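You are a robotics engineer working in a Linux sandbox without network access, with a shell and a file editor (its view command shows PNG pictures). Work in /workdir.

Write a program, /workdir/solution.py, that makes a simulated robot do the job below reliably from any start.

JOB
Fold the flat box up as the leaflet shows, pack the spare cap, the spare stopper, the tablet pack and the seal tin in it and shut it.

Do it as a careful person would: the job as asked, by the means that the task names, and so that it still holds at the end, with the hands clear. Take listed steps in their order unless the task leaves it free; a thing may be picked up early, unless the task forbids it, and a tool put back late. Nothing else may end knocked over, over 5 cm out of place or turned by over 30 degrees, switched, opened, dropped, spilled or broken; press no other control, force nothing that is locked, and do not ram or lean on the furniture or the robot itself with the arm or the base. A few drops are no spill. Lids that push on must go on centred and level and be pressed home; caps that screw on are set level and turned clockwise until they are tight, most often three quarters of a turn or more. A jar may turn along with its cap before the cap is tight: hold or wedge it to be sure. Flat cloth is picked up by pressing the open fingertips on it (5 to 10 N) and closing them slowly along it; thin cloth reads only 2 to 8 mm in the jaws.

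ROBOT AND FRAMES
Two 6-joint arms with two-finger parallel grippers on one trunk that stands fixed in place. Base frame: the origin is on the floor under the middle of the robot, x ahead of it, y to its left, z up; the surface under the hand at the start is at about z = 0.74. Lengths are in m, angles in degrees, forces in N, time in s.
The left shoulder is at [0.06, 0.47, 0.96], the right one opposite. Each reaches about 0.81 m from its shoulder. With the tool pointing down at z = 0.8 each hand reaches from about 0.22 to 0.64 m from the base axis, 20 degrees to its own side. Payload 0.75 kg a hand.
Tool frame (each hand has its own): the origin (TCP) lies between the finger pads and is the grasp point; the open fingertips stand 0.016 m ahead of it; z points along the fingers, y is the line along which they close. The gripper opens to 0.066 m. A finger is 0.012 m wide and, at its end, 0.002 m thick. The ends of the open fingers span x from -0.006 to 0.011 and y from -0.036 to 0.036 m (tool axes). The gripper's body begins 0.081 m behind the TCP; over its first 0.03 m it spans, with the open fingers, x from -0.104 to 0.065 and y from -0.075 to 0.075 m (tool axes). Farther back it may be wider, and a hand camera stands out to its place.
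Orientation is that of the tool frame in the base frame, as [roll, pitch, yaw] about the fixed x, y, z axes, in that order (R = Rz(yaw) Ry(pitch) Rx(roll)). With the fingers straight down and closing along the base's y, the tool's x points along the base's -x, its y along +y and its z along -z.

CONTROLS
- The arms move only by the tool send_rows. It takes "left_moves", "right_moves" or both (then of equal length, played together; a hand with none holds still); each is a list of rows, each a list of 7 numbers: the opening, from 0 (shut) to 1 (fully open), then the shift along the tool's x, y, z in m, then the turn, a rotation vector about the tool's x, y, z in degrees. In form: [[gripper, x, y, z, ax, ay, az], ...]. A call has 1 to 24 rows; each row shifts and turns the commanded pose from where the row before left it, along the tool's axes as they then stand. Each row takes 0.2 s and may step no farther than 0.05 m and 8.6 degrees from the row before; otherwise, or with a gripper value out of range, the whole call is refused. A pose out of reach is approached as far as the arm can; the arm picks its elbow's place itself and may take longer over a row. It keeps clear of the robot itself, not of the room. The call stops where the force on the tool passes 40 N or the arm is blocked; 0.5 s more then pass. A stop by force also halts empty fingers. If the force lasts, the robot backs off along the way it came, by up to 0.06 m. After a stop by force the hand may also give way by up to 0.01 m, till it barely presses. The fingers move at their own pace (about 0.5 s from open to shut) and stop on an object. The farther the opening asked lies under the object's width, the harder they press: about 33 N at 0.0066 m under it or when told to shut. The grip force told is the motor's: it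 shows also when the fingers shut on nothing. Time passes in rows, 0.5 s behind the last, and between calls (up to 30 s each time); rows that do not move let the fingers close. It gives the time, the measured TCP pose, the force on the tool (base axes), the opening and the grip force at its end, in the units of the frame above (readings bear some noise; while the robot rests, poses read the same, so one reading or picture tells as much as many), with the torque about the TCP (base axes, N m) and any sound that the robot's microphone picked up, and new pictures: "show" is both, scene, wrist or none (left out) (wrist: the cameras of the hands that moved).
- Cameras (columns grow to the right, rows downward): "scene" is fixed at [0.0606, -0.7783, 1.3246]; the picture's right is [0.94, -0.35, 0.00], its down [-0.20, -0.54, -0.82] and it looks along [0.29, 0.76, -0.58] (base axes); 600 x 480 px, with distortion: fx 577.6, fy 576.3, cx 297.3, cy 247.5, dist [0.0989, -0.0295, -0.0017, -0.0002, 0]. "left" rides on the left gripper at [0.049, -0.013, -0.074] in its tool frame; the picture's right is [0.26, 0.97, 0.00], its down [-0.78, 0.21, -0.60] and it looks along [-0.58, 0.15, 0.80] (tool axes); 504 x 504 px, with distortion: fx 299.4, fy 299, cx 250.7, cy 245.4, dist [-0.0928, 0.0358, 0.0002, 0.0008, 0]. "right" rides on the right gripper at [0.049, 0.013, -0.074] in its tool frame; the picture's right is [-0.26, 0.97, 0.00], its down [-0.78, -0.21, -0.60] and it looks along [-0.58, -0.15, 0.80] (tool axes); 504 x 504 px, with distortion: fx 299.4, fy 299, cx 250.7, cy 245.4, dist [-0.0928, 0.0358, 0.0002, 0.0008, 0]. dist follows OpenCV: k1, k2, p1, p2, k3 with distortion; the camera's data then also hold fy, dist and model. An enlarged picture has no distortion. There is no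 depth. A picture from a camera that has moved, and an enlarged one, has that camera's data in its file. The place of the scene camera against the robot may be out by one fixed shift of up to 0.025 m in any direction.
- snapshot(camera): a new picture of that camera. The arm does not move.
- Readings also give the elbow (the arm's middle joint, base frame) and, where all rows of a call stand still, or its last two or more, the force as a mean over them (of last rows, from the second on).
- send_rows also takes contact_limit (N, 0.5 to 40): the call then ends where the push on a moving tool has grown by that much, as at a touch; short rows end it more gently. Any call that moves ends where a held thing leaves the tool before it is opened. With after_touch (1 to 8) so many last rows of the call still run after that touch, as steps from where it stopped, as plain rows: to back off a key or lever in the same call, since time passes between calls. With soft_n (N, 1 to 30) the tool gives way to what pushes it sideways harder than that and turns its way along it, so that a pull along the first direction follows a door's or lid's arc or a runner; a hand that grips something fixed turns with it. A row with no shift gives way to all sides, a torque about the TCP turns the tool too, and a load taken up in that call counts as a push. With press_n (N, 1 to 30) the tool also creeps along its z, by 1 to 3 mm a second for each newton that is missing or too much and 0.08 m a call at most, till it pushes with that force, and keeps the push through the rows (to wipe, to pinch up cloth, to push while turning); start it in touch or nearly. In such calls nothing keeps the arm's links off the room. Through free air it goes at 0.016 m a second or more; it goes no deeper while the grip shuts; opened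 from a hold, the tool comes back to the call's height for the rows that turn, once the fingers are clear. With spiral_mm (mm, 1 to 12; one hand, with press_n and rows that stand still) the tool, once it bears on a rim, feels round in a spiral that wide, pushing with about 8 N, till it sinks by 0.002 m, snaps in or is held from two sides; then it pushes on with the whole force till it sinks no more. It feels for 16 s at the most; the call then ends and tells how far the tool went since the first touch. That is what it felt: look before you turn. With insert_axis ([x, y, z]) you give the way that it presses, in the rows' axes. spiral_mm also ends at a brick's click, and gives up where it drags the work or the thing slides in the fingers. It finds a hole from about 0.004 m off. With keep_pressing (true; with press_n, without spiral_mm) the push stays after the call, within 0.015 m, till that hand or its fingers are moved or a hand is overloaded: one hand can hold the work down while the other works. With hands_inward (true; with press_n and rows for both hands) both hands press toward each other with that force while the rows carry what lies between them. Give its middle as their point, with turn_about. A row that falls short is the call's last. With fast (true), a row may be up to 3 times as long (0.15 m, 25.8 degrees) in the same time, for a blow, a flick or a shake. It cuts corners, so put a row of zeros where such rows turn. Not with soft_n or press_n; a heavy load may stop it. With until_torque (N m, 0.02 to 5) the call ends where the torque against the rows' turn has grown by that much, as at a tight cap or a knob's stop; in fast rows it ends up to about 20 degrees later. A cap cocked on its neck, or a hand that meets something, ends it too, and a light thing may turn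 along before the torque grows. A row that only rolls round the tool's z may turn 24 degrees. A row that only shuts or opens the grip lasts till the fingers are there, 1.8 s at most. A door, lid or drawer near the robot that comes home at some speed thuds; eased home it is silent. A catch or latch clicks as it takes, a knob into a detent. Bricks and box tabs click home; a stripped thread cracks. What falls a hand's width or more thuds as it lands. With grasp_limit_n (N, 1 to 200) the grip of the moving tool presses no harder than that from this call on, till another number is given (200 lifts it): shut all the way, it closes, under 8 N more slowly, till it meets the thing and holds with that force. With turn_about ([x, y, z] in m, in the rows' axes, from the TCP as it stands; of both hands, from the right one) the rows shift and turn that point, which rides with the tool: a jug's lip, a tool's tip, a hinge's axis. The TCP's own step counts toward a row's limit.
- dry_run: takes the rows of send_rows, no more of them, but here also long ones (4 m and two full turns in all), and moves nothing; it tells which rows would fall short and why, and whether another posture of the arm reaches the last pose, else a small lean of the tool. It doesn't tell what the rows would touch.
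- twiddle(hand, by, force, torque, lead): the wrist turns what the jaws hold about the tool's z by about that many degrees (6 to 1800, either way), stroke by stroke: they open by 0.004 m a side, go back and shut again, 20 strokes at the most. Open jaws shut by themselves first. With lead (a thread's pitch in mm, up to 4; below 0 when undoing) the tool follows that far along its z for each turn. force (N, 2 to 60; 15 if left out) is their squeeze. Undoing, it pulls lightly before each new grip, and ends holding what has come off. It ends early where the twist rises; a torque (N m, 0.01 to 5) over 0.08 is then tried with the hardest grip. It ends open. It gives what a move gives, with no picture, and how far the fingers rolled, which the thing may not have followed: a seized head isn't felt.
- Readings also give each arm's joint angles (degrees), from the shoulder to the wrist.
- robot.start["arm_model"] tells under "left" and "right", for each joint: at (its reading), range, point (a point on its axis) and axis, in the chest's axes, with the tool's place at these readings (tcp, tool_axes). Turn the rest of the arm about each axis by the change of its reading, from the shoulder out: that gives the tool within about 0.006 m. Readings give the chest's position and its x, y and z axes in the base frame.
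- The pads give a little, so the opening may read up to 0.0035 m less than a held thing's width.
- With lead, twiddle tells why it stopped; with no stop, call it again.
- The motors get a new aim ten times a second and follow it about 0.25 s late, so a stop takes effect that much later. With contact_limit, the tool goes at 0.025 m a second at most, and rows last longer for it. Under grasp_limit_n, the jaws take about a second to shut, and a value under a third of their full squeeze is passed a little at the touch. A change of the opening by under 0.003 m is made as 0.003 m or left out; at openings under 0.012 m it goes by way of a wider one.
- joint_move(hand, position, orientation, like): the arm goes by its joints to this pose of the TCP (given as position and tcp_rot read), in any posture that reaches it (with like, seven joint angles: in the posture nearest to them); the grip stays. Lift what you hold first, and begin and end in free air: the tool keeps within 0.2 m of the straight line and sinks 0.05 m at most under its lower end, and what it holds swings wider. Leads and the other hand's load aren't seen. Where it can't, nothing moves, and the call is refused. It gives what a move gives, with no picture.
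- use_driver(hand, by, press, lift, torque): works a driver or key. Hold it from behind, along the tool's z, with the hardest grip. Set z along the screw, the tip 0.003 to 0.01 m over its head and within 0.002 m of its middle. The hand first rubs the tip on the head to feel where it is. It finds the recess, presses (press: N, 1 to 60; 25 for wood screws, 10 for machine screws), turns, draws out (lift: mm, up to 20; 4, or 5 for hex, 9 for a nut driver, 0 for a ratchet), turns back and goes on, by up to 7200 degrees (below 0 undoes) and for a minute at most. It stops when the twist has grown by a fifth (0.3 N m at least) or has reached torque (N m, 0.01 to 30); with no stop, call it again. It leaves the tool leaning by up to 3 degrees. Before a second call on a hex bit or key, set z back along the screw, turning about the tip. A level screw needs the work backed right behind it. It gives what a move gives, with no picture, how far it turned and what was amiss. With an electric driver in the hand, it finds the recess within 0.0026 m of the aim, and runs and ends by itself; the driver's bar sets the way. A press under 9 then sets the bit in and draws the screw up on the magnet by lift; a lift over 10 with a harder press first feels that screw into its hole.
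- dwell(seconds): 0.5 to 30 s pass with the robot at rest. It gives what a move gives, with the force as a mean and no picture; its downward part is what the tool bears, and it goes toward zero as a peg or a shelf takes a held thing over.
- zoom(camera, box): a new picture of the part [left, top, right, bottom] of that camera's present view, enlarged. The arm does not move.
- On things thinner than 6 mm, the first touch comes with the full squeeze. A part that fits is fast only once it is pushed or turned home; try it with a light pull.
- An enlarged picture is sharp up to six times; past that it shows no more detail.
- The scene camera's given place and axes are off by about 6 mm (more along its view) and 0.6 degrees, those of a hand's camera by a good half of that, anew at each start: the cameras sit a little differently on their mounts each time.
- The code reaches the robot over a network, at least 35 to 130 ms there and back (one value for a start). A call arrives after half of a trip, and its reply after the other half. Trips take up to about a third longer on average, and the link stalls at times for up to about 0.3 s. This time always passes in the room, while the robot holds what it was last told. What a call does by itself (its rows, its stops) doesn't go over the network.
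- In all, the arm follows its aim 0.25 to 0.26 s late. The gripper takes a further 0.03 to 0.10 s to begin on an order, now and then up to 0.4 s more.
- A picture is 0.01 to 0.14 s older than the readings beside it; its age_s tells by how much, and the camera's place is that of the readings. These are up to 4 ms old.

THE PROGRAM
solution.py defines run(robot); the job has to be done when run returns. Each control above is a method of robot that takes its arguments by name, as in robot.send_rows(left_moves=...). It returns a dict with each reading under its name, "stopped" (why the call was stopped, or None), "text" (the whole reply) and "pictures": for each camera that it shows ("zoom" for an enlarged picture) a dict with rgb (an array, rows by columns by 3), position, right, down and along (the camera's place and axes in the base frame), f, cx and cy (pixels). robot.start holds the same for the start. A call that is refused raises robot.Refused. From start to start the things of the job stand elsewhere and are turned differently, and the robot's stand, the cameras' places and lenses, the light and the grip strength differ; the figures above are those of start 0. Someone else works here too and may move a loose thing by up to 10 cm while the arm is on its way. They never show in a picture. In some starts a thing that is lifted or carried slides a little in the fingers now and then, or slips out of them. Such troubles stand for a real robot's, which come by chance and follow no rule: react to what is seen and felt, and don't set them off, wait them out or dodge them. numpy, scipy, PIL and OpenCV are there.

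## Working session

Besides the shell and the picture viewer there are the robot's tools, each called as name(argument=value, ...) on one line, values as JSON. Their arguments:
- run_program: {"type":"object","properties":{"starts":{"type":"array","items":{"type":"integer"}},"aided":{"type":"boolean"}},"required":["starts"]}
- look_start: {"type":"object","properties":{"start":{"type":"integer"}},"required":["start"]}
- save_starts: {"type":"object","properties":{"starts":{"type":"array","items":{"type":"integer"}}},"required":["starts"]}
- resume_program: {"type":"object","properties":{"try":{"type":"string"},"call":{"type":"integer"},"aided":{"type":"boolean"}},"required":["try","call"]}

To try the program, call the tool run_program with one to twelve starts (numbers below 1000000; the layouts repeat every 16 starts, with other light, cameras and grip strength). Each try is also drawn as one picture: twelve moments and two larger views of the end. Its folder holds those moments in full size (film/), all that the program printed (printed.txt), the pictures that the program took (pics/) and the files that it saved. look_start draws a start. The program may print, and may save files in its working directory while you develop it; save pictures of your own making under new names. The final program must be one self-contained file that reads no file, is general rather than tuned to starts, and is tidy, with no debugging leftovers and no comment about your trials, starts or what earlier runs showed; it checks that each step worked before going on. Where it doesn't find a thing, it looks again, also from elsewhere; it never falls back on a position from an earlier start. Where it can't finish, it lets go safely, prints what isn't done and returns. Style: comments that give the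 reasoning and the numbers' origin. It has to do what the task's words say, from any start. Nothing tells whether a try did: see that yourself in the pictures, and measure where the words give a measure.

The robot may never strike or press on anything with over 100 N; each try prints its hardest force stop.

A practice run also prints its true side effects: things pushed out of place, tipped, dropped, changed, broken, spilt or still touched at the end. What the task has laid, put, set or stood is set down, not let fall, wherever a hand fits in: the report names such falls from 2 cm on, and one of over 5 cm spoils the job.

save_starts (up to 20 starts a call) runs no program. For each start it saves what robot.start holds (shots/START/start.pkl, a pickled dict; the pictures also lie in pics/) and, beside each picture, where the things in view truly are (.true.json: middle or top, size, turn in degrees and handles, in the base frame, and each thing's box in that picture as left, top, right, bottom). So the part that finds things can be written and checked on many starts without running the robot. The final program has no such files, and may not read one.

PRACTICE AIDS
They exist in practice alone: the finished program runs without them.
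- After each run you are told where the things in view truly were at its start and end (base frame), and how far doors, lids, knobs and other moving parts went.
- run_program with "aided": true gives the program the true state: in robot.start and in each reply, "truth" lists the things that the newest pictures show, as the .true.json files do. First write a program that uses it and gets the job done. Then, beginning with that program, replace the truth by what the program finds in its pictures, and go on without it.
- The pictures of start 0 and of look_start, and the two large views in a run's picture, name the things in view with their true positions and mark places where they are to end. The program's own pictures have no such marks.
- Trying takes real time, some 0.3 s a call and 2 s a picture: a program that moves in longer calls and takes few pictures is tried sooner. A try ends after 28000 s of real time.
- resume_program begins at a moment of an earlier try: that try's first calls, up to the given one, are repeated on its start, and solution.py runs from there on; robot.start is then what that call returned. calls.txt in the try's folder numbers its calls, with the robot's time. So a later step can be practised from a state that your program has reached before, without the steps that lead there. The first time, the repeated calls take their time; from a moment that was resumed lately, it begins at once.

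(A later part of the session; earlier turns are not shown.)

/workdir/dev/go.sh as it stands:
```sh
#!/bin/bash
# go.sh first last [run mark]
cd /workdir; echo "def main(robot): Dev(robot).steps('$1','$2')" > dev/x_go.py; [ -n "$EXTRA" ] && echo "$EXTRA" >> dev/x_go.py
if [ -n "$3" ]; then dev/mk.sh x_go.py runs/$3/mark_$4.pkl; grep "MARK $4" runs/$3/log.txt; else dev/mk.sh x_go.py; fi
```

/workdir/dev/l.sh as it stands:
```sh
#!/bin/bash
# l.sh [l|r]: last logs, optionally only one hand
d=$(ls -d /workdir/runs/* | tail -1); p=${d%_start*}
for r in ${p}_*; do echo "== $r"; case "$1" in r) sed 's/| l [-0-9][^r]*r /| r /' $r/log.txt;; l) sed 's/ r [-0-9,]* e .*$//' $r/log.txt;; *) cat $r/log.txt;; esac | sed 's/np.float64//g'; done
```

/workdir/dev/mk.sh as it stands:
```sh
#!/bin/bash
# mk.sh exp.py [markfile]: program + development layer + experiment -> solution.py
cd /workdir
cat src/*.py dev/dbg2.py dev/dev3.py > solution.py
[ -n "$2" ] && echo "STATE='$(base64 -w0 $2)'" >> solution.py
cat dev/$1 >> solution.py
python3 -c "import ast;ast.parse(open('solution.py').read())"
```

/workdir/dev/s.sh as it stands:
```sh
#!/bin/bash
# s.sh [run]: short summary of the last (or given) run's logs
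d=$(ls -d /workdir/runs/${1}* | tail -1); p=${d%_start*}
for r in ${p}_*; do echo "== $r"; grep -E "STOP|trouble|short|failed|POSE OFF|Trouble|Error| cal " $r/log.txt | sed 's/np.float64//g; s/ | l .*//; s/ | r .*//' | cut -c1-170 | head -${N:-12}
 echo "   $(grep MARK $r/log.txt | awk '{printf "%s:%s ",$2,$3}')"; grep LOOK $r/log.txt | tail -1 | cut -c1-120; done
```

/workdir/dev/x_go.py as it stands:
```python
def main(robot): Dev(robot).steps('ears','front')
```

```bash
cd /workdir; dev/l.sh | cut -c1-170
```

```text
== /workdir/runs/068_start10
== ears
221 ('arrange', -35, 12, array([449.,  30.]), 0) | sideN=78 sideF=77 | d -2,2 -0 | 
232 slid |  | d 13,6 -3 | l 0,-6,4 e 19,19,-1 F 10,4,14 w29 r -1,-185,5 e -6,-2,0 F -6,-7,16 w31
239 LOOK [461.2  35.3] -3.6 
239 ('arrange', 5, 12, array([449.,  30.]), 0) |  | d 1,1 0 | 
248 slid |  | d 3,2 -2 | l -0,-6,4 e 10,10,-1 F 12,-2,10 w30 r -2,-185,5 e -8,8,1 F -2,4,11 w30
255 LOOK [452.2  30.7] -2.1 
262 begun | sideN=81 frontEN=38 | d -0,0 -0 | l -73,105,23 e 3,-1,1 F -7,5,2 w45 r -0,-30,7 e -0,-0,1 F -2,-1,16 w29
264 held | sideN=73 frontEN=153 | d -0,0 -0 | l -74,36,25 e -6,-5,1 F -7,5,2 w36 r -0,-30,7 e -0,-0,1 F 0,-0,17 w29
271 LOOK [453.1  31. ] -1.9 frontEN=88
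271 ('arrange', 9, 12, array([449.,  30.]), 0) | frontEN=89 | d -1,-0 -1 | 
278 begun | sideF=81 frontEF=43 | d -1,-0 -1 | l 71,101,18 e -5,-5,-4 F 15,-7,-6 w46 r -0,-29,7 e -0,1,1 F -1,-2,18 w30
280 held | sideF=73 frontEF=146 | d -1,-0 -1 | l 70,39,26 e 2,-2,2 F -7,6,2 w36 r -0,-29,7 e -0,1,1 F -2,-2,18 w30
287 LOOK [454.1  28.9] -1.9 frontEF=83
287 ('arrange', 5, 12, array([449.,  30.]), 0) | frontEF=84 | d -2,2 -1 | 
295 slid |  | d 3,1 -2 | l 0,-7,4 e 4,1,-1 F 12,-10,8 w30 r 0,-187,5 e 1,-3,0 F -2,-3,11 w30
302 LOOK [451.8  30.4] -2.2 
308 begun | sideN=81 backEN=38 | d 0,1 -0 | l 1,5,5 e 1,-0,-1 F 2,-2,15 w12 r -74,-104,25 e 4,2,2 F -4,-3,2 w46
310 held | sideN=72 backEN=157 | d 0,1 -0 | l 1,5,5 e 1,-0,-1 F 1,-1,16 w12 r -78,-36,26 e -8,6,0 F -4,-7,2 w38
316 LOOK [452.   30.8] -2.2 backEN=92
316 ('arrange', 10, 12, array([449.,  30.]), 0) | backEN=91 | d 0,0 -0 | 
322 begun | sideF=82 backEF=40 | d 0,0 -0 | l 1,5,5 e 1,-0,-1 F -1,1,16 w11 r 72,-100,20 e -6,6,-3 F 16,11,-5 w50
324 held | sideF=72 backEF=148 | d 0,0 -0 | l 1,5,5 e 1,-0,-1 F -1,1,17 w11 r 73,-40,28 e 3,2,2 F -8,-8,2 w35
330 LOOK [451.4  31. ] -2.2 backEF=86
MARK ears 330
== front
336 ('squeezed', (-2.4), 0, array([ 2.2, -0.6]), 12.6) | backEF=85 | d 1,1 -0 | l -2,111,2 e -2,1,-1 F -3,2,24 w59
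339 ('peak', 9.7) | top=11 inner=27 | d 2,-7 -0 | l 2,105,0 e 2,-1,-3 F -10,18,28 w45
345 LOOK [454.5  20.7] -2.0 front=2 top=0 inner=8
345 ('arrange', -6, 24, array([460.,  50.]), 5) | top=0 inner=9 | d -1,0 -0 | 
352 slid |  | d 1,-5 -3 | l -1,-10,4 e -1,-2,-1 F 7,-13,11 w29 r 0,-186,5 e 0,-1,0 F -9,-8,11 w31
359 LOOK [460.5  45.1] 1.5 
365 clamped | sideN=92 | d -3,-0 -0 | r -94,-12,6 e -7,-0,1 F -9,-14,24 w2
368 under |  | d -3,1 -0 | l 39,160,3 e 1,2,-1 F -6,3,4 w36 r -94,-12,6 e -7,0,1 F -9,-10,24 w2
371 rolled | front=90 top=67 inner=31 frontEN=90 sideF=87 frontEF=108 | d -2,1 -0 | l 37,37,45 e -1,1,-1 F -6,5,9 w36 r -93,-11,5 e -6,1,1 F -2,-2,22 w2
375 LOOK [459.2  46.5] 1.6 front=50 top=38(35) inner=10(15) sideN=76(92)
378 hooked | inner=66 frontEF=93 | d 1,0 -0 | l 39,43,26 e 1,5,-4 F -9,6,6 w45 r -92,-12,5 e -6,1,1 F -4,-1,21 w2
379 (89, 92, 45) | front=87 top=77 inner=70 frontEF=89 | d 1,0 -0 | l 39,51,21 e 1,7,-1 F -9,7,6 w40 r -91,-12,5 e -6,1,1 F -2,1,22 w2
380 (90, 92, 60) | inner=77 | d 1,0 -0 | l 39,53,17 e 1,2,1 F -5,1,7 w30 r -91,-12,5 e -6,1,1 F -2,1,21 w2
381 pinched | inner=94 | d 1,1 -0 | l 37,69,12 e -1,-0,-5 F -0,0,-1 w16 r -91,-12,5 e -6,1,1 F -1,-1,21 w2
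   SOUND 388 heard click, click
388 ('pressed', 2) | front=90 top=80 inner=100 sideN=89 sideF=89 | d 2,0 -0 | l 38,71,12 e -0,2,-5 F 4,-3,1 w9 r -62,66,48 e -2,-3,-1 F -3,-11,29 w0
390 ('opened', 2) | top=89 inner=90 | d 2,0 -0 | l 37,69,13 e -1,0,-4 F -3,3,-1 w18 r -62,66,47 e -2,-3,-2 F -1,-5,26 w0
397 LOOK [462.7  42.7] 2.1 front=89 top=95(90) inner=93(89) POSE OFF [ 2.8 -3.3] -0.4
402 LOOK [459.9  45.1] 2.2 
MARK front 402
```

```bash
cd /workdir; EXTRA="MAXSTOPS=6" dev/go.sh survey shut
```

```text
(no output)
```

run_program(starts=[0,3,7,13,1,2], aided=true)

```text
start 0: the program ran to its end; ended at 1402 s after 581 calls; force stops 0; side effects: none; picture: runs/069_start0/film.png
truly, at the start (base frame, m): flat box middle [0.297, 0.01, 0.741], turned 176.0 degrees; spare cap middle [0.323, 0.334, 0.752], turned 43.0 degrees; flat box inside top [0.297, 0.009, 0.743], turned 176.0 degrees; spare stopper middle [0.47, 0.203, 0.753], turned -141.0 degrees; tablet pack middle [0.313, -0.411, 0.75], turned -31.0 degrees; seal tin middle [0.435, -0.381, 0.749], turned 35.0 degrees; flat box lid middle [0.285, -0.176, 0.741], turned to 0.0 degrees (shut 90.0, open 0.0); flat box back wall middle [0.291, -0.085, 0.741], turned to -0.0 degrees (shut 90.0, open 0.0); flat box left lid wing middle [0.388, -0.185, 0.741], turned to 0.0 degrees (shut 90.0, open 0.0); flat box front wall middle [0.304, 0.106, 0.741], turned to -0.0 degrees (shut 90.0, open 0.0); flat box left back ear middle [0.404, -0.092, 0.741], turned to 0.0 degrees (shut 90.0, open 0.0); flat box wall top middle [0.305, 0.131, 0.741], turned to -0.0 degrees (shut 90.0, open 0.0); flat box inner wall middle [0.307, 0.155, 0.741], turned to 0.0 degrees (shut 90.0, open 0.0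); flat box left front ear middle [0.416, 0.1, 0.741], turned to -0.0 degrees (shut 90.0, open 0.0); flat box lid flap middle [0.279, -0.262, 0.741], turned to 0.0 degrees (shut 90.0, open 0.0); flat box left side middle [0.41, 0.003, 0.741], turned to 0.0 degrees (shut 90.0, open 0.0)
truly, at the end (base frame, m): flat box inside top [0.402, 0.046, 0.743], turned 178.0 degrees; flat box wall top middle [0.404, 0.118, 0.785], turned to 88.5 degrees (shut 90.0, open 0.0); flat box front wall middle [0.405, 0.122, 0.763], turned to 89.3 degrees (shut 90.0, open 0.0); flat box inner wall middle [0.404, 0.115, 0.764], turned to 90.5 degrees (shut 90.0, open 0.0); flat box lid flap middle [0.404, 0.11, 0.761], turned to 84.1 degrees (shut 90.0, open 0.0); box leaflet middle [0.604, -0.182, 0.873], turned -90.0 degrees; flat box lid middle [0.402, 0.04, 0.781], turned to 95.4 degrees (shut 90.0, open 0.0); flat box back wall middle [0.4, -0.028, 0.763], turned to 87.3 degrees (shut 90.0, open 0.0); flat box right lid wing middle [0.318, 0.045, 0.765], turned to 98.2 degrees (shut 90.0, open 0.0); flat box right side middle [0.311, 0.05, 0.763], turned to 89.7 degrees (shut 90.0, open 0.0); flat box left side middle [0.494, 0.045, 0.763], turned to 89.7 degrees (shut 90.0, open 0.0)
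truly, parts that move: flat box lid turns from 90 (shut) to 0 (open) degrees: 0 at the start, -0.9 to 95.4 on the way, 95.4 at the end; flat box back wall turns from 90 (shut) to 0 (open) degrees: -0 at the start, -0.1 to 90.6 on the way, 87.3 at the end; flat box left lid wing turns from 90 (shut) to 0 (open) degrees: 0 at the start, 0 to 172 on the way, 100 at the end; flat box front wall turns from 90 (shut) to 0 (open) degrees: -0 at the start, -0.1 to 90.7 on the way, 89.3 at the end; flat box left back ear turns from 90 (shut) to 0 (open) degrees: 0 at the start, -0.5 to 154.6 on the way, 89.4 at the end; flat box wall top turns from 90 (shut) to 0 (open) degrees: -0 at the start, -0 to 90.5 on the way, 88.5 at the end; flat box inner wall turns from 90 (shut) to 0 (open) degrees: 0 at the start, 0 to 109.9 on the way, 90.5 at the end; flat box left front ear turns from 90 (shut) to 0 (open) degrees: -0 at the start, -0.5 to 144.7 on the way, 89.5 at the end

start 3: the program ran to its end; ended at 465 s after 210 calls; force stops 1, the hardest at 40 N; side effects: none; picture: runs/069_start3/film.png
truly, at the start (base frame, m): flat box middle [0.422, -0.094, 0.741], turned 165.0 degrees; spare cap middle [0.324, 0.174, 0.752], turned -91.0 degrees; flat box inside top [0.421, -0.095, 0.743], turned 165.0 degrees; spare stopper middle [0.487, 0.231, 0.753], turned -48.0 degrees; tablet pack middle [0.417, -0.468, 0.75], turned -54.0 degrees; seal tin middle [0.646, -0.362, 0.749], turned -36.0 degrees; flat box lid middle [0.374, -0.274, 0.741], turned to -0.0 degrees (shut 90.0, open 0.0); flat box lid flap middle [0.352, -0.357, 0.741], turned to 0.0 degrees (shut 90.0, open 0.0); flat box right lid wing middle [0.274, -0.25, 0.741], turned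 to 0.0 degrees (shut 90.0, open 0.0); flat box back wall middle [0.397, -0.186, 0.741], turned to -0.0 degrees (shut 90.0, open 0.0); flat box left lid wing middle [0.473, -0.303, 0.741], turned to 0.0 degrees (shut 90.0, open 0.0); flat box right back ear middle [0.288, -0.157, 0.741], turned to 0.0 degrees (shut 90.0, open 0.0); flat box right front ear middle [0.337, 0.03, 0.741], turned to -0.0 degrees (shut 90.0, open 0.0); flat box left back ear middle [0.507, -0.214, 0.741], turned to 0.0 degrees (shut 90.0, open 0.0); flat box inner wall middle [0.459, 0.047, 0.741], turned to 0.0 degrees (shut 90.0, open 0.0); flat box wall top middle [0.453, 0.023, 0.741], turned to -0.0 degrees (shut 90.0, open 0.0)
truly, at the end (base frame, m): flat box middle [0.449, 0.018, 0.742], turned 178.0 degrees; flat box inside top [0.449, 0.017, 0.743], turned 178.0 degrees; tablet pack middle [0.415, -0.499, 0.75], turned -1.0 degrees; seal tin middle [0.556, -0.436, 0.749], turned -51.0 degrees; flat box right side middle [0.337, 0.022, 0.746], turned to 10.9 degrees (shut 90.0, open 0.0); flat box right front ear middle [0.34, 0.119, 0.746], turned to 0.0 degrees (shut 90.0, open 0.0); flat box right back ear middle [0.334, -0.074, 0.746], turned to 0.0 degrees (shut 90.0, open 0.0); flat box front wall middle [0.452, 0.114, 0.742], turned to 0.2 degrees (shut 90.0, open 0.0); flat box wall top middle [0.453, 0.139, 0.742], turned to -0.0 degrees (shut 90.0, open 0.0); flat box inner wall middle [0.454, 0.163, 0.742], turned to -0.0 degrees (shut 90.0, open 0.0); flat box back wall middle [0.447, -0.077, 0.742], turned to -0.0 degrees (shut 90.0, open 0.0); flat box left side middle [0.546, 0.016, 0.763], turned to 77.3 degrees (shut 90.0, open 0.0); flat box left front ear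 middle [0.549, 0.113, 0.762], turned to -0.7 degrees (shut 90.0, open 0.0); flat box right lid wing middle [0.341, -0.168, 0.742], turned to 0.1 degrees (shut 90.0, open 0.0); flat box lid flap middle [0.442, -0.254, 0.742], turned to 0.0 degrees (shut 90.0, open 0.0); flat box left back ear middle [0.543, -0.08, 0.762], turned to -0.7 degrees (shut 90.0, open 0.0)
truly, parts that move: flat box lid turns from 90 (shut) to 0 (open) degrees: -0 at the start, -0 to -0 on the way, 0 at the end; flat box lid flap turns from 90 (shut) to 0 (open) degrees: 0 at the start, 0 to 0 on the way, 0 at the end; flat box right lid wing turns from 90 (shut) to 0 (open) degrees: 0 at the start, 0 to 0.1 on the way, 0.1 at the end; flat box back wall turns from 90 (shut) to 0 (open) degrees: -0 at the start, -0 to -0 on the way, -0 at the end; flat box left lid wing turns from 90 (shut) to 0 (open) degrees: 0 at the start, 0 to 0.1 on the way, 0.1 at the end; flat box right back ear turns from 90 (shut) to 0 (open) degrees: 0 at the start, 0 to 0 on the way, 0 at the end; flat box right front ear turns from 90 (shut) to 0 (open) degrees: -0 at the start, -0 to -0 on the way, 0 at the end; flat box left back ear turns from 90 (shut) to 0 (open) degrees: 0 at the start, -0.7 to 0 on the way, -0.7 at the end

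start 7: the program ran to its end; ended at 481 s after 213 calls; force stops 1, the hardest at 40 N; side effects: none; picture: runs/069_start7/film.png
truly, at the start (base frame, m): flat box middle [0.262, 0.054, 0.741], turned -142.0 degrees; spare cap middle [0.294, 0.502, 0.752], turned -33.0 degrees; flat box inside top [0.263, 0.052, 0.743], turned -142.0 degrees; spare stopper middle [0.512, 0.422, 0.753], turned -165.0 degrees; tablet pack middle [0.311, -0.273, 0.75], turned 162.0 degrees; seal tin middle [0.468, -0.297, 0.749], turned -6.0 degrees; flat box back wall middle [0.321, -0.022, 0.741], turned to -0.0 degrees (shut 90.0, open 0.0); flat box right back ear middle [0.232, -0.091, 0.741], turned to 0.0 degrees (shut 90.0, open 0.0); flat box lid middle [0.377, -0.093, 0.741], turned to 0.0 degrees (shut 90.0, open 0.0); flat box right lid wing middle [0.297, -0.159, 0.741], turned to 0.0 degrees (shut 90.0, open 0.0); flat box right side middle [0.173, -0.016, 0.741], turned to 0.0 degrees (shut 90.0, open 0.0); flat box left back ear middle [0.409, 0.049, 0.741], turned to 0.0 degrees (shut 90.0, open 0.0); flat box left front ear middle [0.29, 0.2, 0.741], turned to -0.0 degrees (shut 90.0, open 0.0); flat box left lid wing middle [0.46, -0.031, 0.741], turned to 0.0 degrees (shut 90.0, open 0.0); flat box left side middle [0.351, 0.124, 0.741], turned to 0.0 degrees (shut 90.0, open 0.0); flat box lid flap middle [0.43, -0.16, 0.741], turned to 0.0 degrees (shut 90.0, open 0.0)
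truly, at the end (base frame, m): flat box middle [0.417, 0.024, 0.742], turned -178.0 degrees; spare cap middle [0.294, 0.502, 0.752], turned -33.0 degrees; flat box inside top [0.417, 0.022, 0.743], turned -178.0 degrees; spare stopper middle [0.512, 0.439, 0.753], turned -165.0 degrees; tablet pack middle [0.314, -0.43, 0.75], turned -179.0 degrees; seal tin middle [0.469, -0.428, 0.749], turned -21.0 degrees; flat box right side middle [0.304, 0.02, 0.745], turned to 9.0 degrees (shut 90.0, open 0.0); flat box right front ear middle [0.301, 0.118, 0.745], turned to 0.0 degrees (shut 90.0, open 0.0); flat box right back ear middle [0.308, -0.075, 0.745], turned to 0.1 degrees (shut 90.0, open 0.0); flat box front wall middle [0.414, 0.12, 0.742], turned to 0.2 degrees (shut 90.0, open 0.0); flat box wall top middle [0.413, 0.145, 0.742], turned to -0.0 degrees (shut 90.0, open 0.0); flat box inner wall middle [0.412, 0.169, 0.742], turned to -0.0 degrees (shut 90.0, open 0.0); flat box back wall middle [0.42, -0.072, 0.742], turned to -0.0 degrees (shut 90.0, open 0.0); flat box left side middle [0.513, 0.027, 0.763], turned to 77.5 degrees (shut 90.0, open 0.0); flat box left front ear middle [0.51, 0.125, 0.762], turned to -1.0 degrees (shut 90.0, open 0.0); flat box lid flap middle [0.427, -0.248, 0.742], turned to 0.1 degrees (shut 90.0, open 0.0)
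truly, parts that move: flat box back wall turns from 90 (shut) to 0 (open) degrees: -0 at the start, -0 to -0 on the way, -0 at the end; flat box right back ear turns from 90 (shut) to 0 (open) degrees: 0 at the start, 0 to 0.1 on the way, 0.1 at the end; flat box lid turns from 90 (shut) to 0 (open) degrees: 0 at the start, 0 to 0 on the way, -0 at the end; flat box right lid wing turns from 90 (shut) to 0 (open) degrees: 0 at the start, 0 to 0.1 on the way, 0.1 at the end; flat box right side turns from 90 (shut) to 0 (open) degrees: 0 at the start, 0 to 9 on the way, 9 at the end; flat box left back ear turns from 90 (shut) to 0 (open) degrees: 0 at the start, -1 to 0 on the way, -0.9 at the end; flat box left front ear turns from 90 (shut) to 0 (open) degrees: -0 at the start, -1 to -0 on the way, -1 at the end; flat box left lid wing turns from 90 (shut) to 0 (open) degrees: 0 at the start, 0 to 0.1 on the way, 0.1 at the end

start 13: the program ran to its end; ended at 1468 s after 624 calls; force stops 0; side effects: none; picture: runs/069_start13/film.png
truly, at the start (base frame, m): flat box middle [0.341, 0.115, 0.741], turned -168.0 degrees; spare cap middle [0.33, 0.317, 0.752], turned -31.0 degrees; flat box inside top [0.342, 0.113, 0.743], turned -168.0 degrees; spare stopper middle [0.517, 0.333, 0.753], turned 110.0 degrees; tablet pack middle [0.292, -0.293, 0.75], turned 172.0 degrees; seal tin middle [0.445, -0.245, 0.749], turned -119.0 degrees; flat box right lid wing middle [0.278, -0.091, 0.741], turned to 0.0 degrees (shut 90.0, open 0.0); flat box right back ear middle [0.25, -0.001, 0.741], turned to 0.0 degrees (shut 90.0, open 0.0); flat box lid middle [0.379, -0.068, 0.741], turned to 0.0 degrees (shut 90.0, open 0.0); flat box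 back wall middle [0.361, 0.021, 0.741], turned to -0.0 degrees (shut 90.0, open 0.0); flat box lid flap middle [0.396, -0.152, 0.741], turned to 0.0 degrees (shut 90.0, open 0.0); flat box left front ear middle [0.432, 0.233, 0.741], turned to -0.0 degrees (shut 90.0, open 0.0); flat box right side middle [0.23, 0.092, 0.741], turned to 0.0 degrees (shut 90.0, open 0.0); flat box inner wall middle [0.312, 0.257, 0.741], turned to 0.0 degrees (shut 90.0, open 0.0); flat box left lid wing middle [0.481, -0.049, 0.741], turned to 0.0 degrees (shut 90.0, open 0.0); flat box wall top middle [0.317, 0.233, 0.741], turned to -0.0 degrees (shut 90.0, open 0.0)
truly, at the end (base frame, m): flat box inside top [0.399, 0.04, 0.743], turned -178.0 degrees; flat box wall top middle [0.396, 0.113, 0.785], turned to 84.5 degrees (shut 90.0, open 0.0); flat box front wall middle [0.396, 0.116, 0.763], turned to 89.3 degrees (shut 90.0, open 0.0); flat box inner wall middle [0.396, 0.109, 0.764], turned to 94.5 degrees (shut 90.0, open 0.0); flat box lid flap middle [0.396, 0.105, 0.761], turned to 84.1 degrees (shut 90.0, open 0.0); flat box lid middle [0.399, 0.035, 0.781], turned to 95.4 degrees (shut 90.0, open 0.0); flat box back wall middle [0.401, -0.033, 0.763], turned to 87.3 degrees (shut 90.0, open 0.0); flat box right lid wing middle [0.314, 0.034, 0.765], turned to 96.6 degrees (shut 90.0, open 0.0); flat box right side middle [0.307, 0.038, 0.763], turned to 89.7 degrees (shut 90.0, open 0.0); flat box left side middle [0.49, 0.045, 0.763], turned to 89.7 degrees (shut 90.0, open 0.0); box leaflet middle [0.638, -0.073, 0.873], turned -81.0 degrees
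truly, parts that move: flat box right lid wing turns from 90 (shut) to 0 (open) degrees: 0 at the start, 0 to 167.2 on the way, 96.6 at the end; flat box right back ear turns from 90 (shut) to 0 (open) degrees: 0 at the start, 0 to 154.7 on the way, 89.5 at the end; flat box lid turns from 90 (shut) to 0 (open) degrees: 0 at the start, -1 to 95.4 on the way, 95.4 at the end; flat box back wall turns from 90 (shut) to 0 (open) degrees: -0 at the start, -0.1 to 90.6 on the way, 87.3 at the end; flat box lid flap turns from 90 (shut) to 0 (open) degrees: 0 at the start, 0 to 108.3 on the way, 84.1 at the end; flat box left front ear turns from 90 (shut) to 0 (open) degrees: -0 at the start, -0.2 to 146 on the way, 89.5 at the end; flat box right side turns from 90 (shut) to 0 (open) degrees: 0 at the start, 0 to 132.8 on the way, 89.7 at the end; flat box inner wall turns from 90 (shut) to 0 (open) degrees: 0 at the start, 0 to 110.4 on the way, 94.5 at the end

start 1: the program ran to its end; ended at 1427 s after 574 calls; force stops 0; side effects: none; picture: runs/069_start1/film.png
truly, at the start (base frame, m): flat box middle [0.41, 0.183, 0.741], turned 176.0 degrees; spare cap middle [0.572, 0.425, 0.752], turned 29.0 degrees; flat box inside top [0.409, 0.182, 0.743], turned 176.0 degrees; spare stopper middle [0.286, 0.437, 0.753], turned -102.0 degrees; tablet pack middle [0.328, -0.292, 0.75], turned 127.0 degrees; seal tin middle [0.43, -0.199, 0.749], turned -83.0 degrees; flat box inner wall middle [0.421, 0.328, 0.741], turned to 0.0 degrees (shut 90.0, open 0.0); flat box wall top middle [0.419, 0.304, 0.741], turned to -0.0 degrees (shut 90.0, open 0.0); flat box front wall middle [0.417, 0.279, 0.741], turned to -0.0 degrees (shut 90.0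, open 0.0); flat box right front ear middle [0.305, 0.29, 0.741], turned to -0.0 degrees (shut 90.0, open 0.0); flat box lid middle [0.395, -0.002, 0.741], turned to 0.0 degrees (shut 90.0, open 0.0); flat box lid flap middle [0.388, -0.088, 0.741], turned to 0.0 degrees (shut 90.0, open 0.0); flat box right lid wing middle [0.292, 0.003, 0.741], turned to 0.0 degrees (shut 90.0, open 0.0); flat box left front ear middle [0.53, 0.272, 0.741], turned to -0.0 degrees (shut 90.0, open 0.0); flat box back wall middle [0.402, 0.088, 0.741], turned to -0.0 degrees (shut 90.0, open 0.0); flat box left lid wing middle [0.498, -0.013, 0.741], turned to 0.0 degrees (shut 90.0, open 0.0)
truly, at the end (base frame, m): flat box inside top [0.398, 0.046, 0.743], turned -179.0 degrees; flat box wall top middle [0.397, 0.119, 0.785], turned to 85.2 degrees (shut 90.0, open 0.0); flat box front wall middle [0.397, 0.122, 0.763], turned to 89.3 degrees (shut 90.0, open 0.0); flat box inner wall middle [0.397, 0.115, 0.764], turned to 93.8 degrees (shut 90.0, open 0.0); flat box lid flap middle [0.397, 0.11, 0.762], turned to 84.5 degrees (shut 90.0, open 0.0); flat box lid middle [0.398, 0.041, 0.782], turned to 95.0 degrees (shut 90.0, open 0.0); flat box back wall middle [0.4, -0.027, 0.763], turned to 87.2 degrees (shut 90.0, open 0.0); flat box right lid wing middle [0.313, 0.041, 0.765], turned to 97.2 degrees (shut 90.0, open 0.0); flat box right side middle [0.307, 0.046, 0.763], turned to 89.6 degrees (shut 90.0, open 0.0); flat box left side middle [0.49, 0.049, 0.763], turned to 89.6 degrees (shut 90.0, open 0.0)
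truly, parts that move: flat box inner wall turns from 90 (shut) to 0 (open) degrees: 0 at the start, 0 to 110.2 on the way, 93.8 at the end; flat box wall top turns from 90 (shut) to 0 (open) degrees: -0 at the start, -0 to 87 on the way, 85.2 at the end; flat box front wall turns from 90 (shut) to 0 (open) degrees: -0 at the start, -0.1 to 90.7 on the way, 89.3 at the end; flat box right front ear turns from 90 (shut) to 0 (open) degrees: -0 at the start, -0.9 to 152.1 on the way, 89.5 at the end; flat box lid turns from 90 (shut) to 0 (open) degrees: 0 at the start, -0.4 to 95 on the way, 95 at the end; flat box lid flap turns from 90 (shut) to 0 (open) degrees: 0 at the start, 0 to 107.1 on the way, 84.5 at the end; flat box right lid wing turns from 90 (shut) to 0 (open) degrees: 0 at the start, 0 to 167.9 on the way, 97.2 at the end; flat box left front ear turns from 90 (shut) to 0 (open) degrees: -0 at the start, -1 to 143.4 on the way, 89.5 at the end

start 2: the program ran to its end; ended at 1876 s after 790 calls; force stops 3, the hardest at 52 N; side effects: none; picture: runs/069_start2/film.png
truly, at the start (base frame, m): flat box middle [0.455, 0.042, 0.741], turned -169.0 degrees; spare cap middle [0.489, 0.28, 0.752], turned -178.0 degrees; flat box inside top [0.455, 0.04, 0.743], turned -169.0 degrees; spare stopper middle [0.581, 0.38, 0.753], turned -18.0 degrees; tablet pack middle [0.332, -0.269, 0.75], turned 61.0 degrees; seal tin middle [0.508, -0.318, 0.749], turned -157.0 degrees; flat box right back ear middle [0.363, -0.074, 0.741], turned to 0.0 degrees (shut 90.0, open 0.0); flat box right lid wing middle [0.391, -0.164, 0.741], turned to 0.0 degrees (shut 90.0, open 0.0); flat box right front ear middle [0.324, 0.116, 0.741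], turned to -0.0 degrees (shut 90.0, open 0.0); flat box right side middle [0.344, 0.02, 0.741], turned to 0.0 degrees (shut 90.0, open 0.0); flat box back wall middle [0.473, -0.052, 0.741], turned to -0.0 degrees (shut 90.0, open 0.0); flat box wall top middle [0.431, 0.16, 0.741], turned to -0.0 degrees (shut 90.0, open 0.0); flat box front wall middle [0.436, 0.136, 0.741], turned to -0.0 degrees (shut 90.0, open 0.0); flat box lid middle [0.491, -0.141, 0.741], turned to 0.0 degrees (shut 90.0, open 0.0); flat box inner wall middle [0.426, 0.184, 0.741], turned to 0.0 degrees (shut 90.0, open 0.0); flat box lid flap middle [0.508, -0.225, 0.741], turned to 0.0 degrees (shut 90.0, open 0.0)
truly, at the end (base frame, m): flat box middle [0.409, 0.074, 0.741], turned -179.0 degrees; spare cap middle [0.372, 0.111, 0.755], turned 119.0 degrees; flat box inside top [0.409, 0.072, 0.743], turned -179.0 degrees; spare stopper middle [0.44, 0.104, 0.756], turned -93.0 degrees; tablet pack middle [0.363, 0.065, 0.753], turned -17.0 degrees; seal tin middle [0.442, 0.054, 0.752], turned -61.0 degrees; flat box lid flap middle [0.41, 0.026, 0.891], turned to 61.9 degrees (shut 90.0, open 0.0); flat box lid middle [0.41, -0.015, 0.824], turned to 86.0 degrees (shut 90.0, open 0.0); flat box right lid wing middle [0.325, 0.0, 0.821], turned to 98.1 degrees (shut 90.0, open 0.0); flat box wall top middle [0.408, 0.145, 0.785], turned to 83.0 degrees (shut 90.0, open 0.0); flat box front wall middle [0.408, 0.148, 0.763], turned to 89.4 degrees (shut 90.0, open 0.0); flat box inner wall middle [0.408, 0.141, 0.764], turned to 96.0 degrees (shut 90.0, open 0.0); flat box back wall middle [0.41, -0.02, 0.75], turned to 24.4 degrees (shut 90.0, open 0.0); flat box right back ear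 middle [0.342, 0.008, 0.763], turned to 102.8 degrees (shut 90.0, open 0.0); flat box left back ear middle [0.478, 0.009, 0.763], turned to 102.6 degrees (shut 90.0, open 0.0); flat box right side middle [0.317, 0.073, 0.763], turned to 89.4 degrees (shut 90.0, open 0.0)
truly, parts that move: flat box right back ear turns from 90 (shut) to 0 (open) degrees: 0 at the start, -0.4 to 171.7 on the way, 102.8 at the end; flat box right lid wing turns from 90 (shut) to 0 (open) degrees: 0 at the start, 0 to 168.6 on the way, 98.1 at the end; flat box right front ear turns from 90 (shut) to 0 (open) degrees: -0 at the start, -0.5 to 152.3 on the way, 89.5 at the end; flat box right side turns from 90 (shut) to 0 (open) degrees: 0 at the start, 0 to 134.4 on the way, 89.4 at the end; flat box back wall turns from 90 (shut) to 0 (open) degrees: -0 at the start, -0.1 to 91.4 on the way, 24.4 at the end; flat box wall top turns from 90 (shut) to 0 (open) degrees: -0 at the start, -0 to 91.3 on the way, 83 at the end; flat box front wall turns from 90 (shut) to 0 (open) degrees: -0 at the start, -0.1 to 92.5 on the way, 89.4 at the end; flat box lid turns from 90 (shut) to 0 (open) degrees: 0 at the start, -0.3 to 137.2 on the way, 86 at the end
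```

```bash
cd /workdir; dev/s.sh | cut -c1-150
```

```text
== /workdir/runs/069_start0
58 cal 22 chi 2.4 blank [295.1  11.9] -3.9 front 165.0 back [508. 505. 505. 811. 811.] [('ack', [311.0, -409.0]), ('tin', [432.0, -381.0]), ('cap', [3
   survey:58 clear_table:105 sides:184 ears:248 front:305 wings:399 flap:431 back:479 fill:548 shut:581 
581 LOOK [399.8  51.8] -1.7 back=89 lid=91(95) flap=85 wingN=108(98)
== /workdir/runs/069_start1
58 cal 22 chi 1.3 blank [413.2 182.2] -4.9 front 228.0 back [811. 718. 697. 682. 811.] [('ack', [328.0, -291.0]), ('tin', [430.0, -200.0]), ('cap', [5
   survey:58 clear_table:90 sides:185 ears:249 front:306 wings:399 flap:429 back:473 fill:541 shut:574 
574 LOOK [399.8  47.5] 0.6 back=89 lid=91(95) flap=85 wingN=106(97)
== /workdir/runs/069_start13
58 cal 22 chi 1.2 blank [337.4 115.3] 12.2 front 174.0 back [586. 550. 526. 547. 811.] [('ack', [292.0, -291.0]), ('tin', [444.0, -243.0]), ('cap', [3
   survey:58 clear_table:119 sides:213 ears:293 front:350 wings:429 flap:459 back:503 fill:591 shut:624 
624 LOOK [394.   43.4] 2.7 back=88 lid=91(95) flap=85 wingN=105(97)
== /workdir/runs/069_start2
57 cal 22 chi 1.4 blank [460.   37.7] 10.7 front 279.0 back [811. 730. 697. 664. 811.] [('ack', [334.0, -274.0]), ('tin', [510.0, -322.0]), ('cap', [4
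728 LOOK [402.7  92.9] 3.8 back=90(7) lid=85(133) flap=84(99) backEN=89(147) wingN=105(130) backEF=85(147) wingF=100(130) POSE OFF [-2.5  6.9] 0.1
   STOP 730 stopped in row 3 (left hand): the force on the tool passed its limit at 52 N (the readings are from after the 
730 ('trouble', 'stopped in row 3 (left hand): the force on the tool passed its limit at 52 N (the readings are from after the stop); the commanded po
756 LOOK [404.1  86. ] 4.4 back=90(19) lid=125(129) backEN=89(165) wingN=105(112) backEF=85(165) wingF=100(112) POSE OFF [-0.1  3. ] -0.4
   STOP 757 stopped in row 14 (left hand): the force on the tool passed its limit at 42 N (the readings are from after the
757 ('trouble', 'stopped in row 14 (left hand): the force on the tool passed its limit at 42 N (the readings are from after the stop); the commanded p
765 LOOK [406.4  77.4] 3.5 back=30(24) lid=104(86) flap=63 backEN=89(155) wingN=105(98) backEF=85(152) POSE OFF [ 0.2 -3.6] -0.2
781 LOOK [406.9  81.9] 3.8 back=90(20) lid=126(129) backEN=89(168) backEF=85(167) wingF=100(108) POSE OFF [-1.3  5. ] 0.1
   STOP 782 stopped in row 13 (left hand): the force on the tool passed its limit at 47 N (the readings are from after the
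782 ('trouble', 'stopped in row 13 (left hand): the force on the tool passed its limit at 47 N (the readings are from after the stop); the commanded p
    raise Trouble("it did not work in several tries")
   survey:57 clear_table:118 sides:215 ears:294 front:406 wings:501 flap:531 back:578 fill:646 
790 LOOK [413.2  67.8] 0.1 back=31(24) lid=105(86) flap=63 backEN=89(103) wingN=105(98) backEF=85(157)
== /workdir/runs/069_start3
58 cal 22 chi 1.0 blank [416.3 -91.9] -14.7 front 261.0 back [811. 679. 712. 760. 811.] [('ack', [413.0, -468.0]), ('tin', [641.0, -360.0]), ('cap', [
   STOP 206 stopped in row 4 (left hand): the force on the tool passed its limit at 40 N (the readings are from after the 
206 ('trouble', 'stopped in row 4 (left hand): the force on the tool passed its limit at 40 N (the readings are from after the stop); the commanded po
    raise Trouble(f"the {other(hand)} hand is in the way")
<run_path>.Trouble: the left hand is in the way
   survey:58 clear_table:119 
196 LOOK [437.8  22.1] -0.7 
== /workdir/runs/069_start7
58 cal 22 chi 1.4 blank [259.5  50.2] 37.7 front 162.0 back [739. 811. 607. 565. 556.] [('ack', [306.0, -278.0]), ('tin', [462.0, -302.0]), ('cap', [2
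   STOP 209 stopped in row 19 (left hand): the force on the tool passed its limit at 40 N (the readings are from after the
209 ('trouble', 'stopped in row 19 (left hand): the force on the tool passed its limit at 40 N (the readings are from after the stop); the commanded p
    raise Trouble(f"the {other(hand)} hand is in the way")
<run_path>.Trouble: the left hand is in the way
   survey:58 clear_table:105 
200 LOOK [408.7  20.8] 2.1 
```

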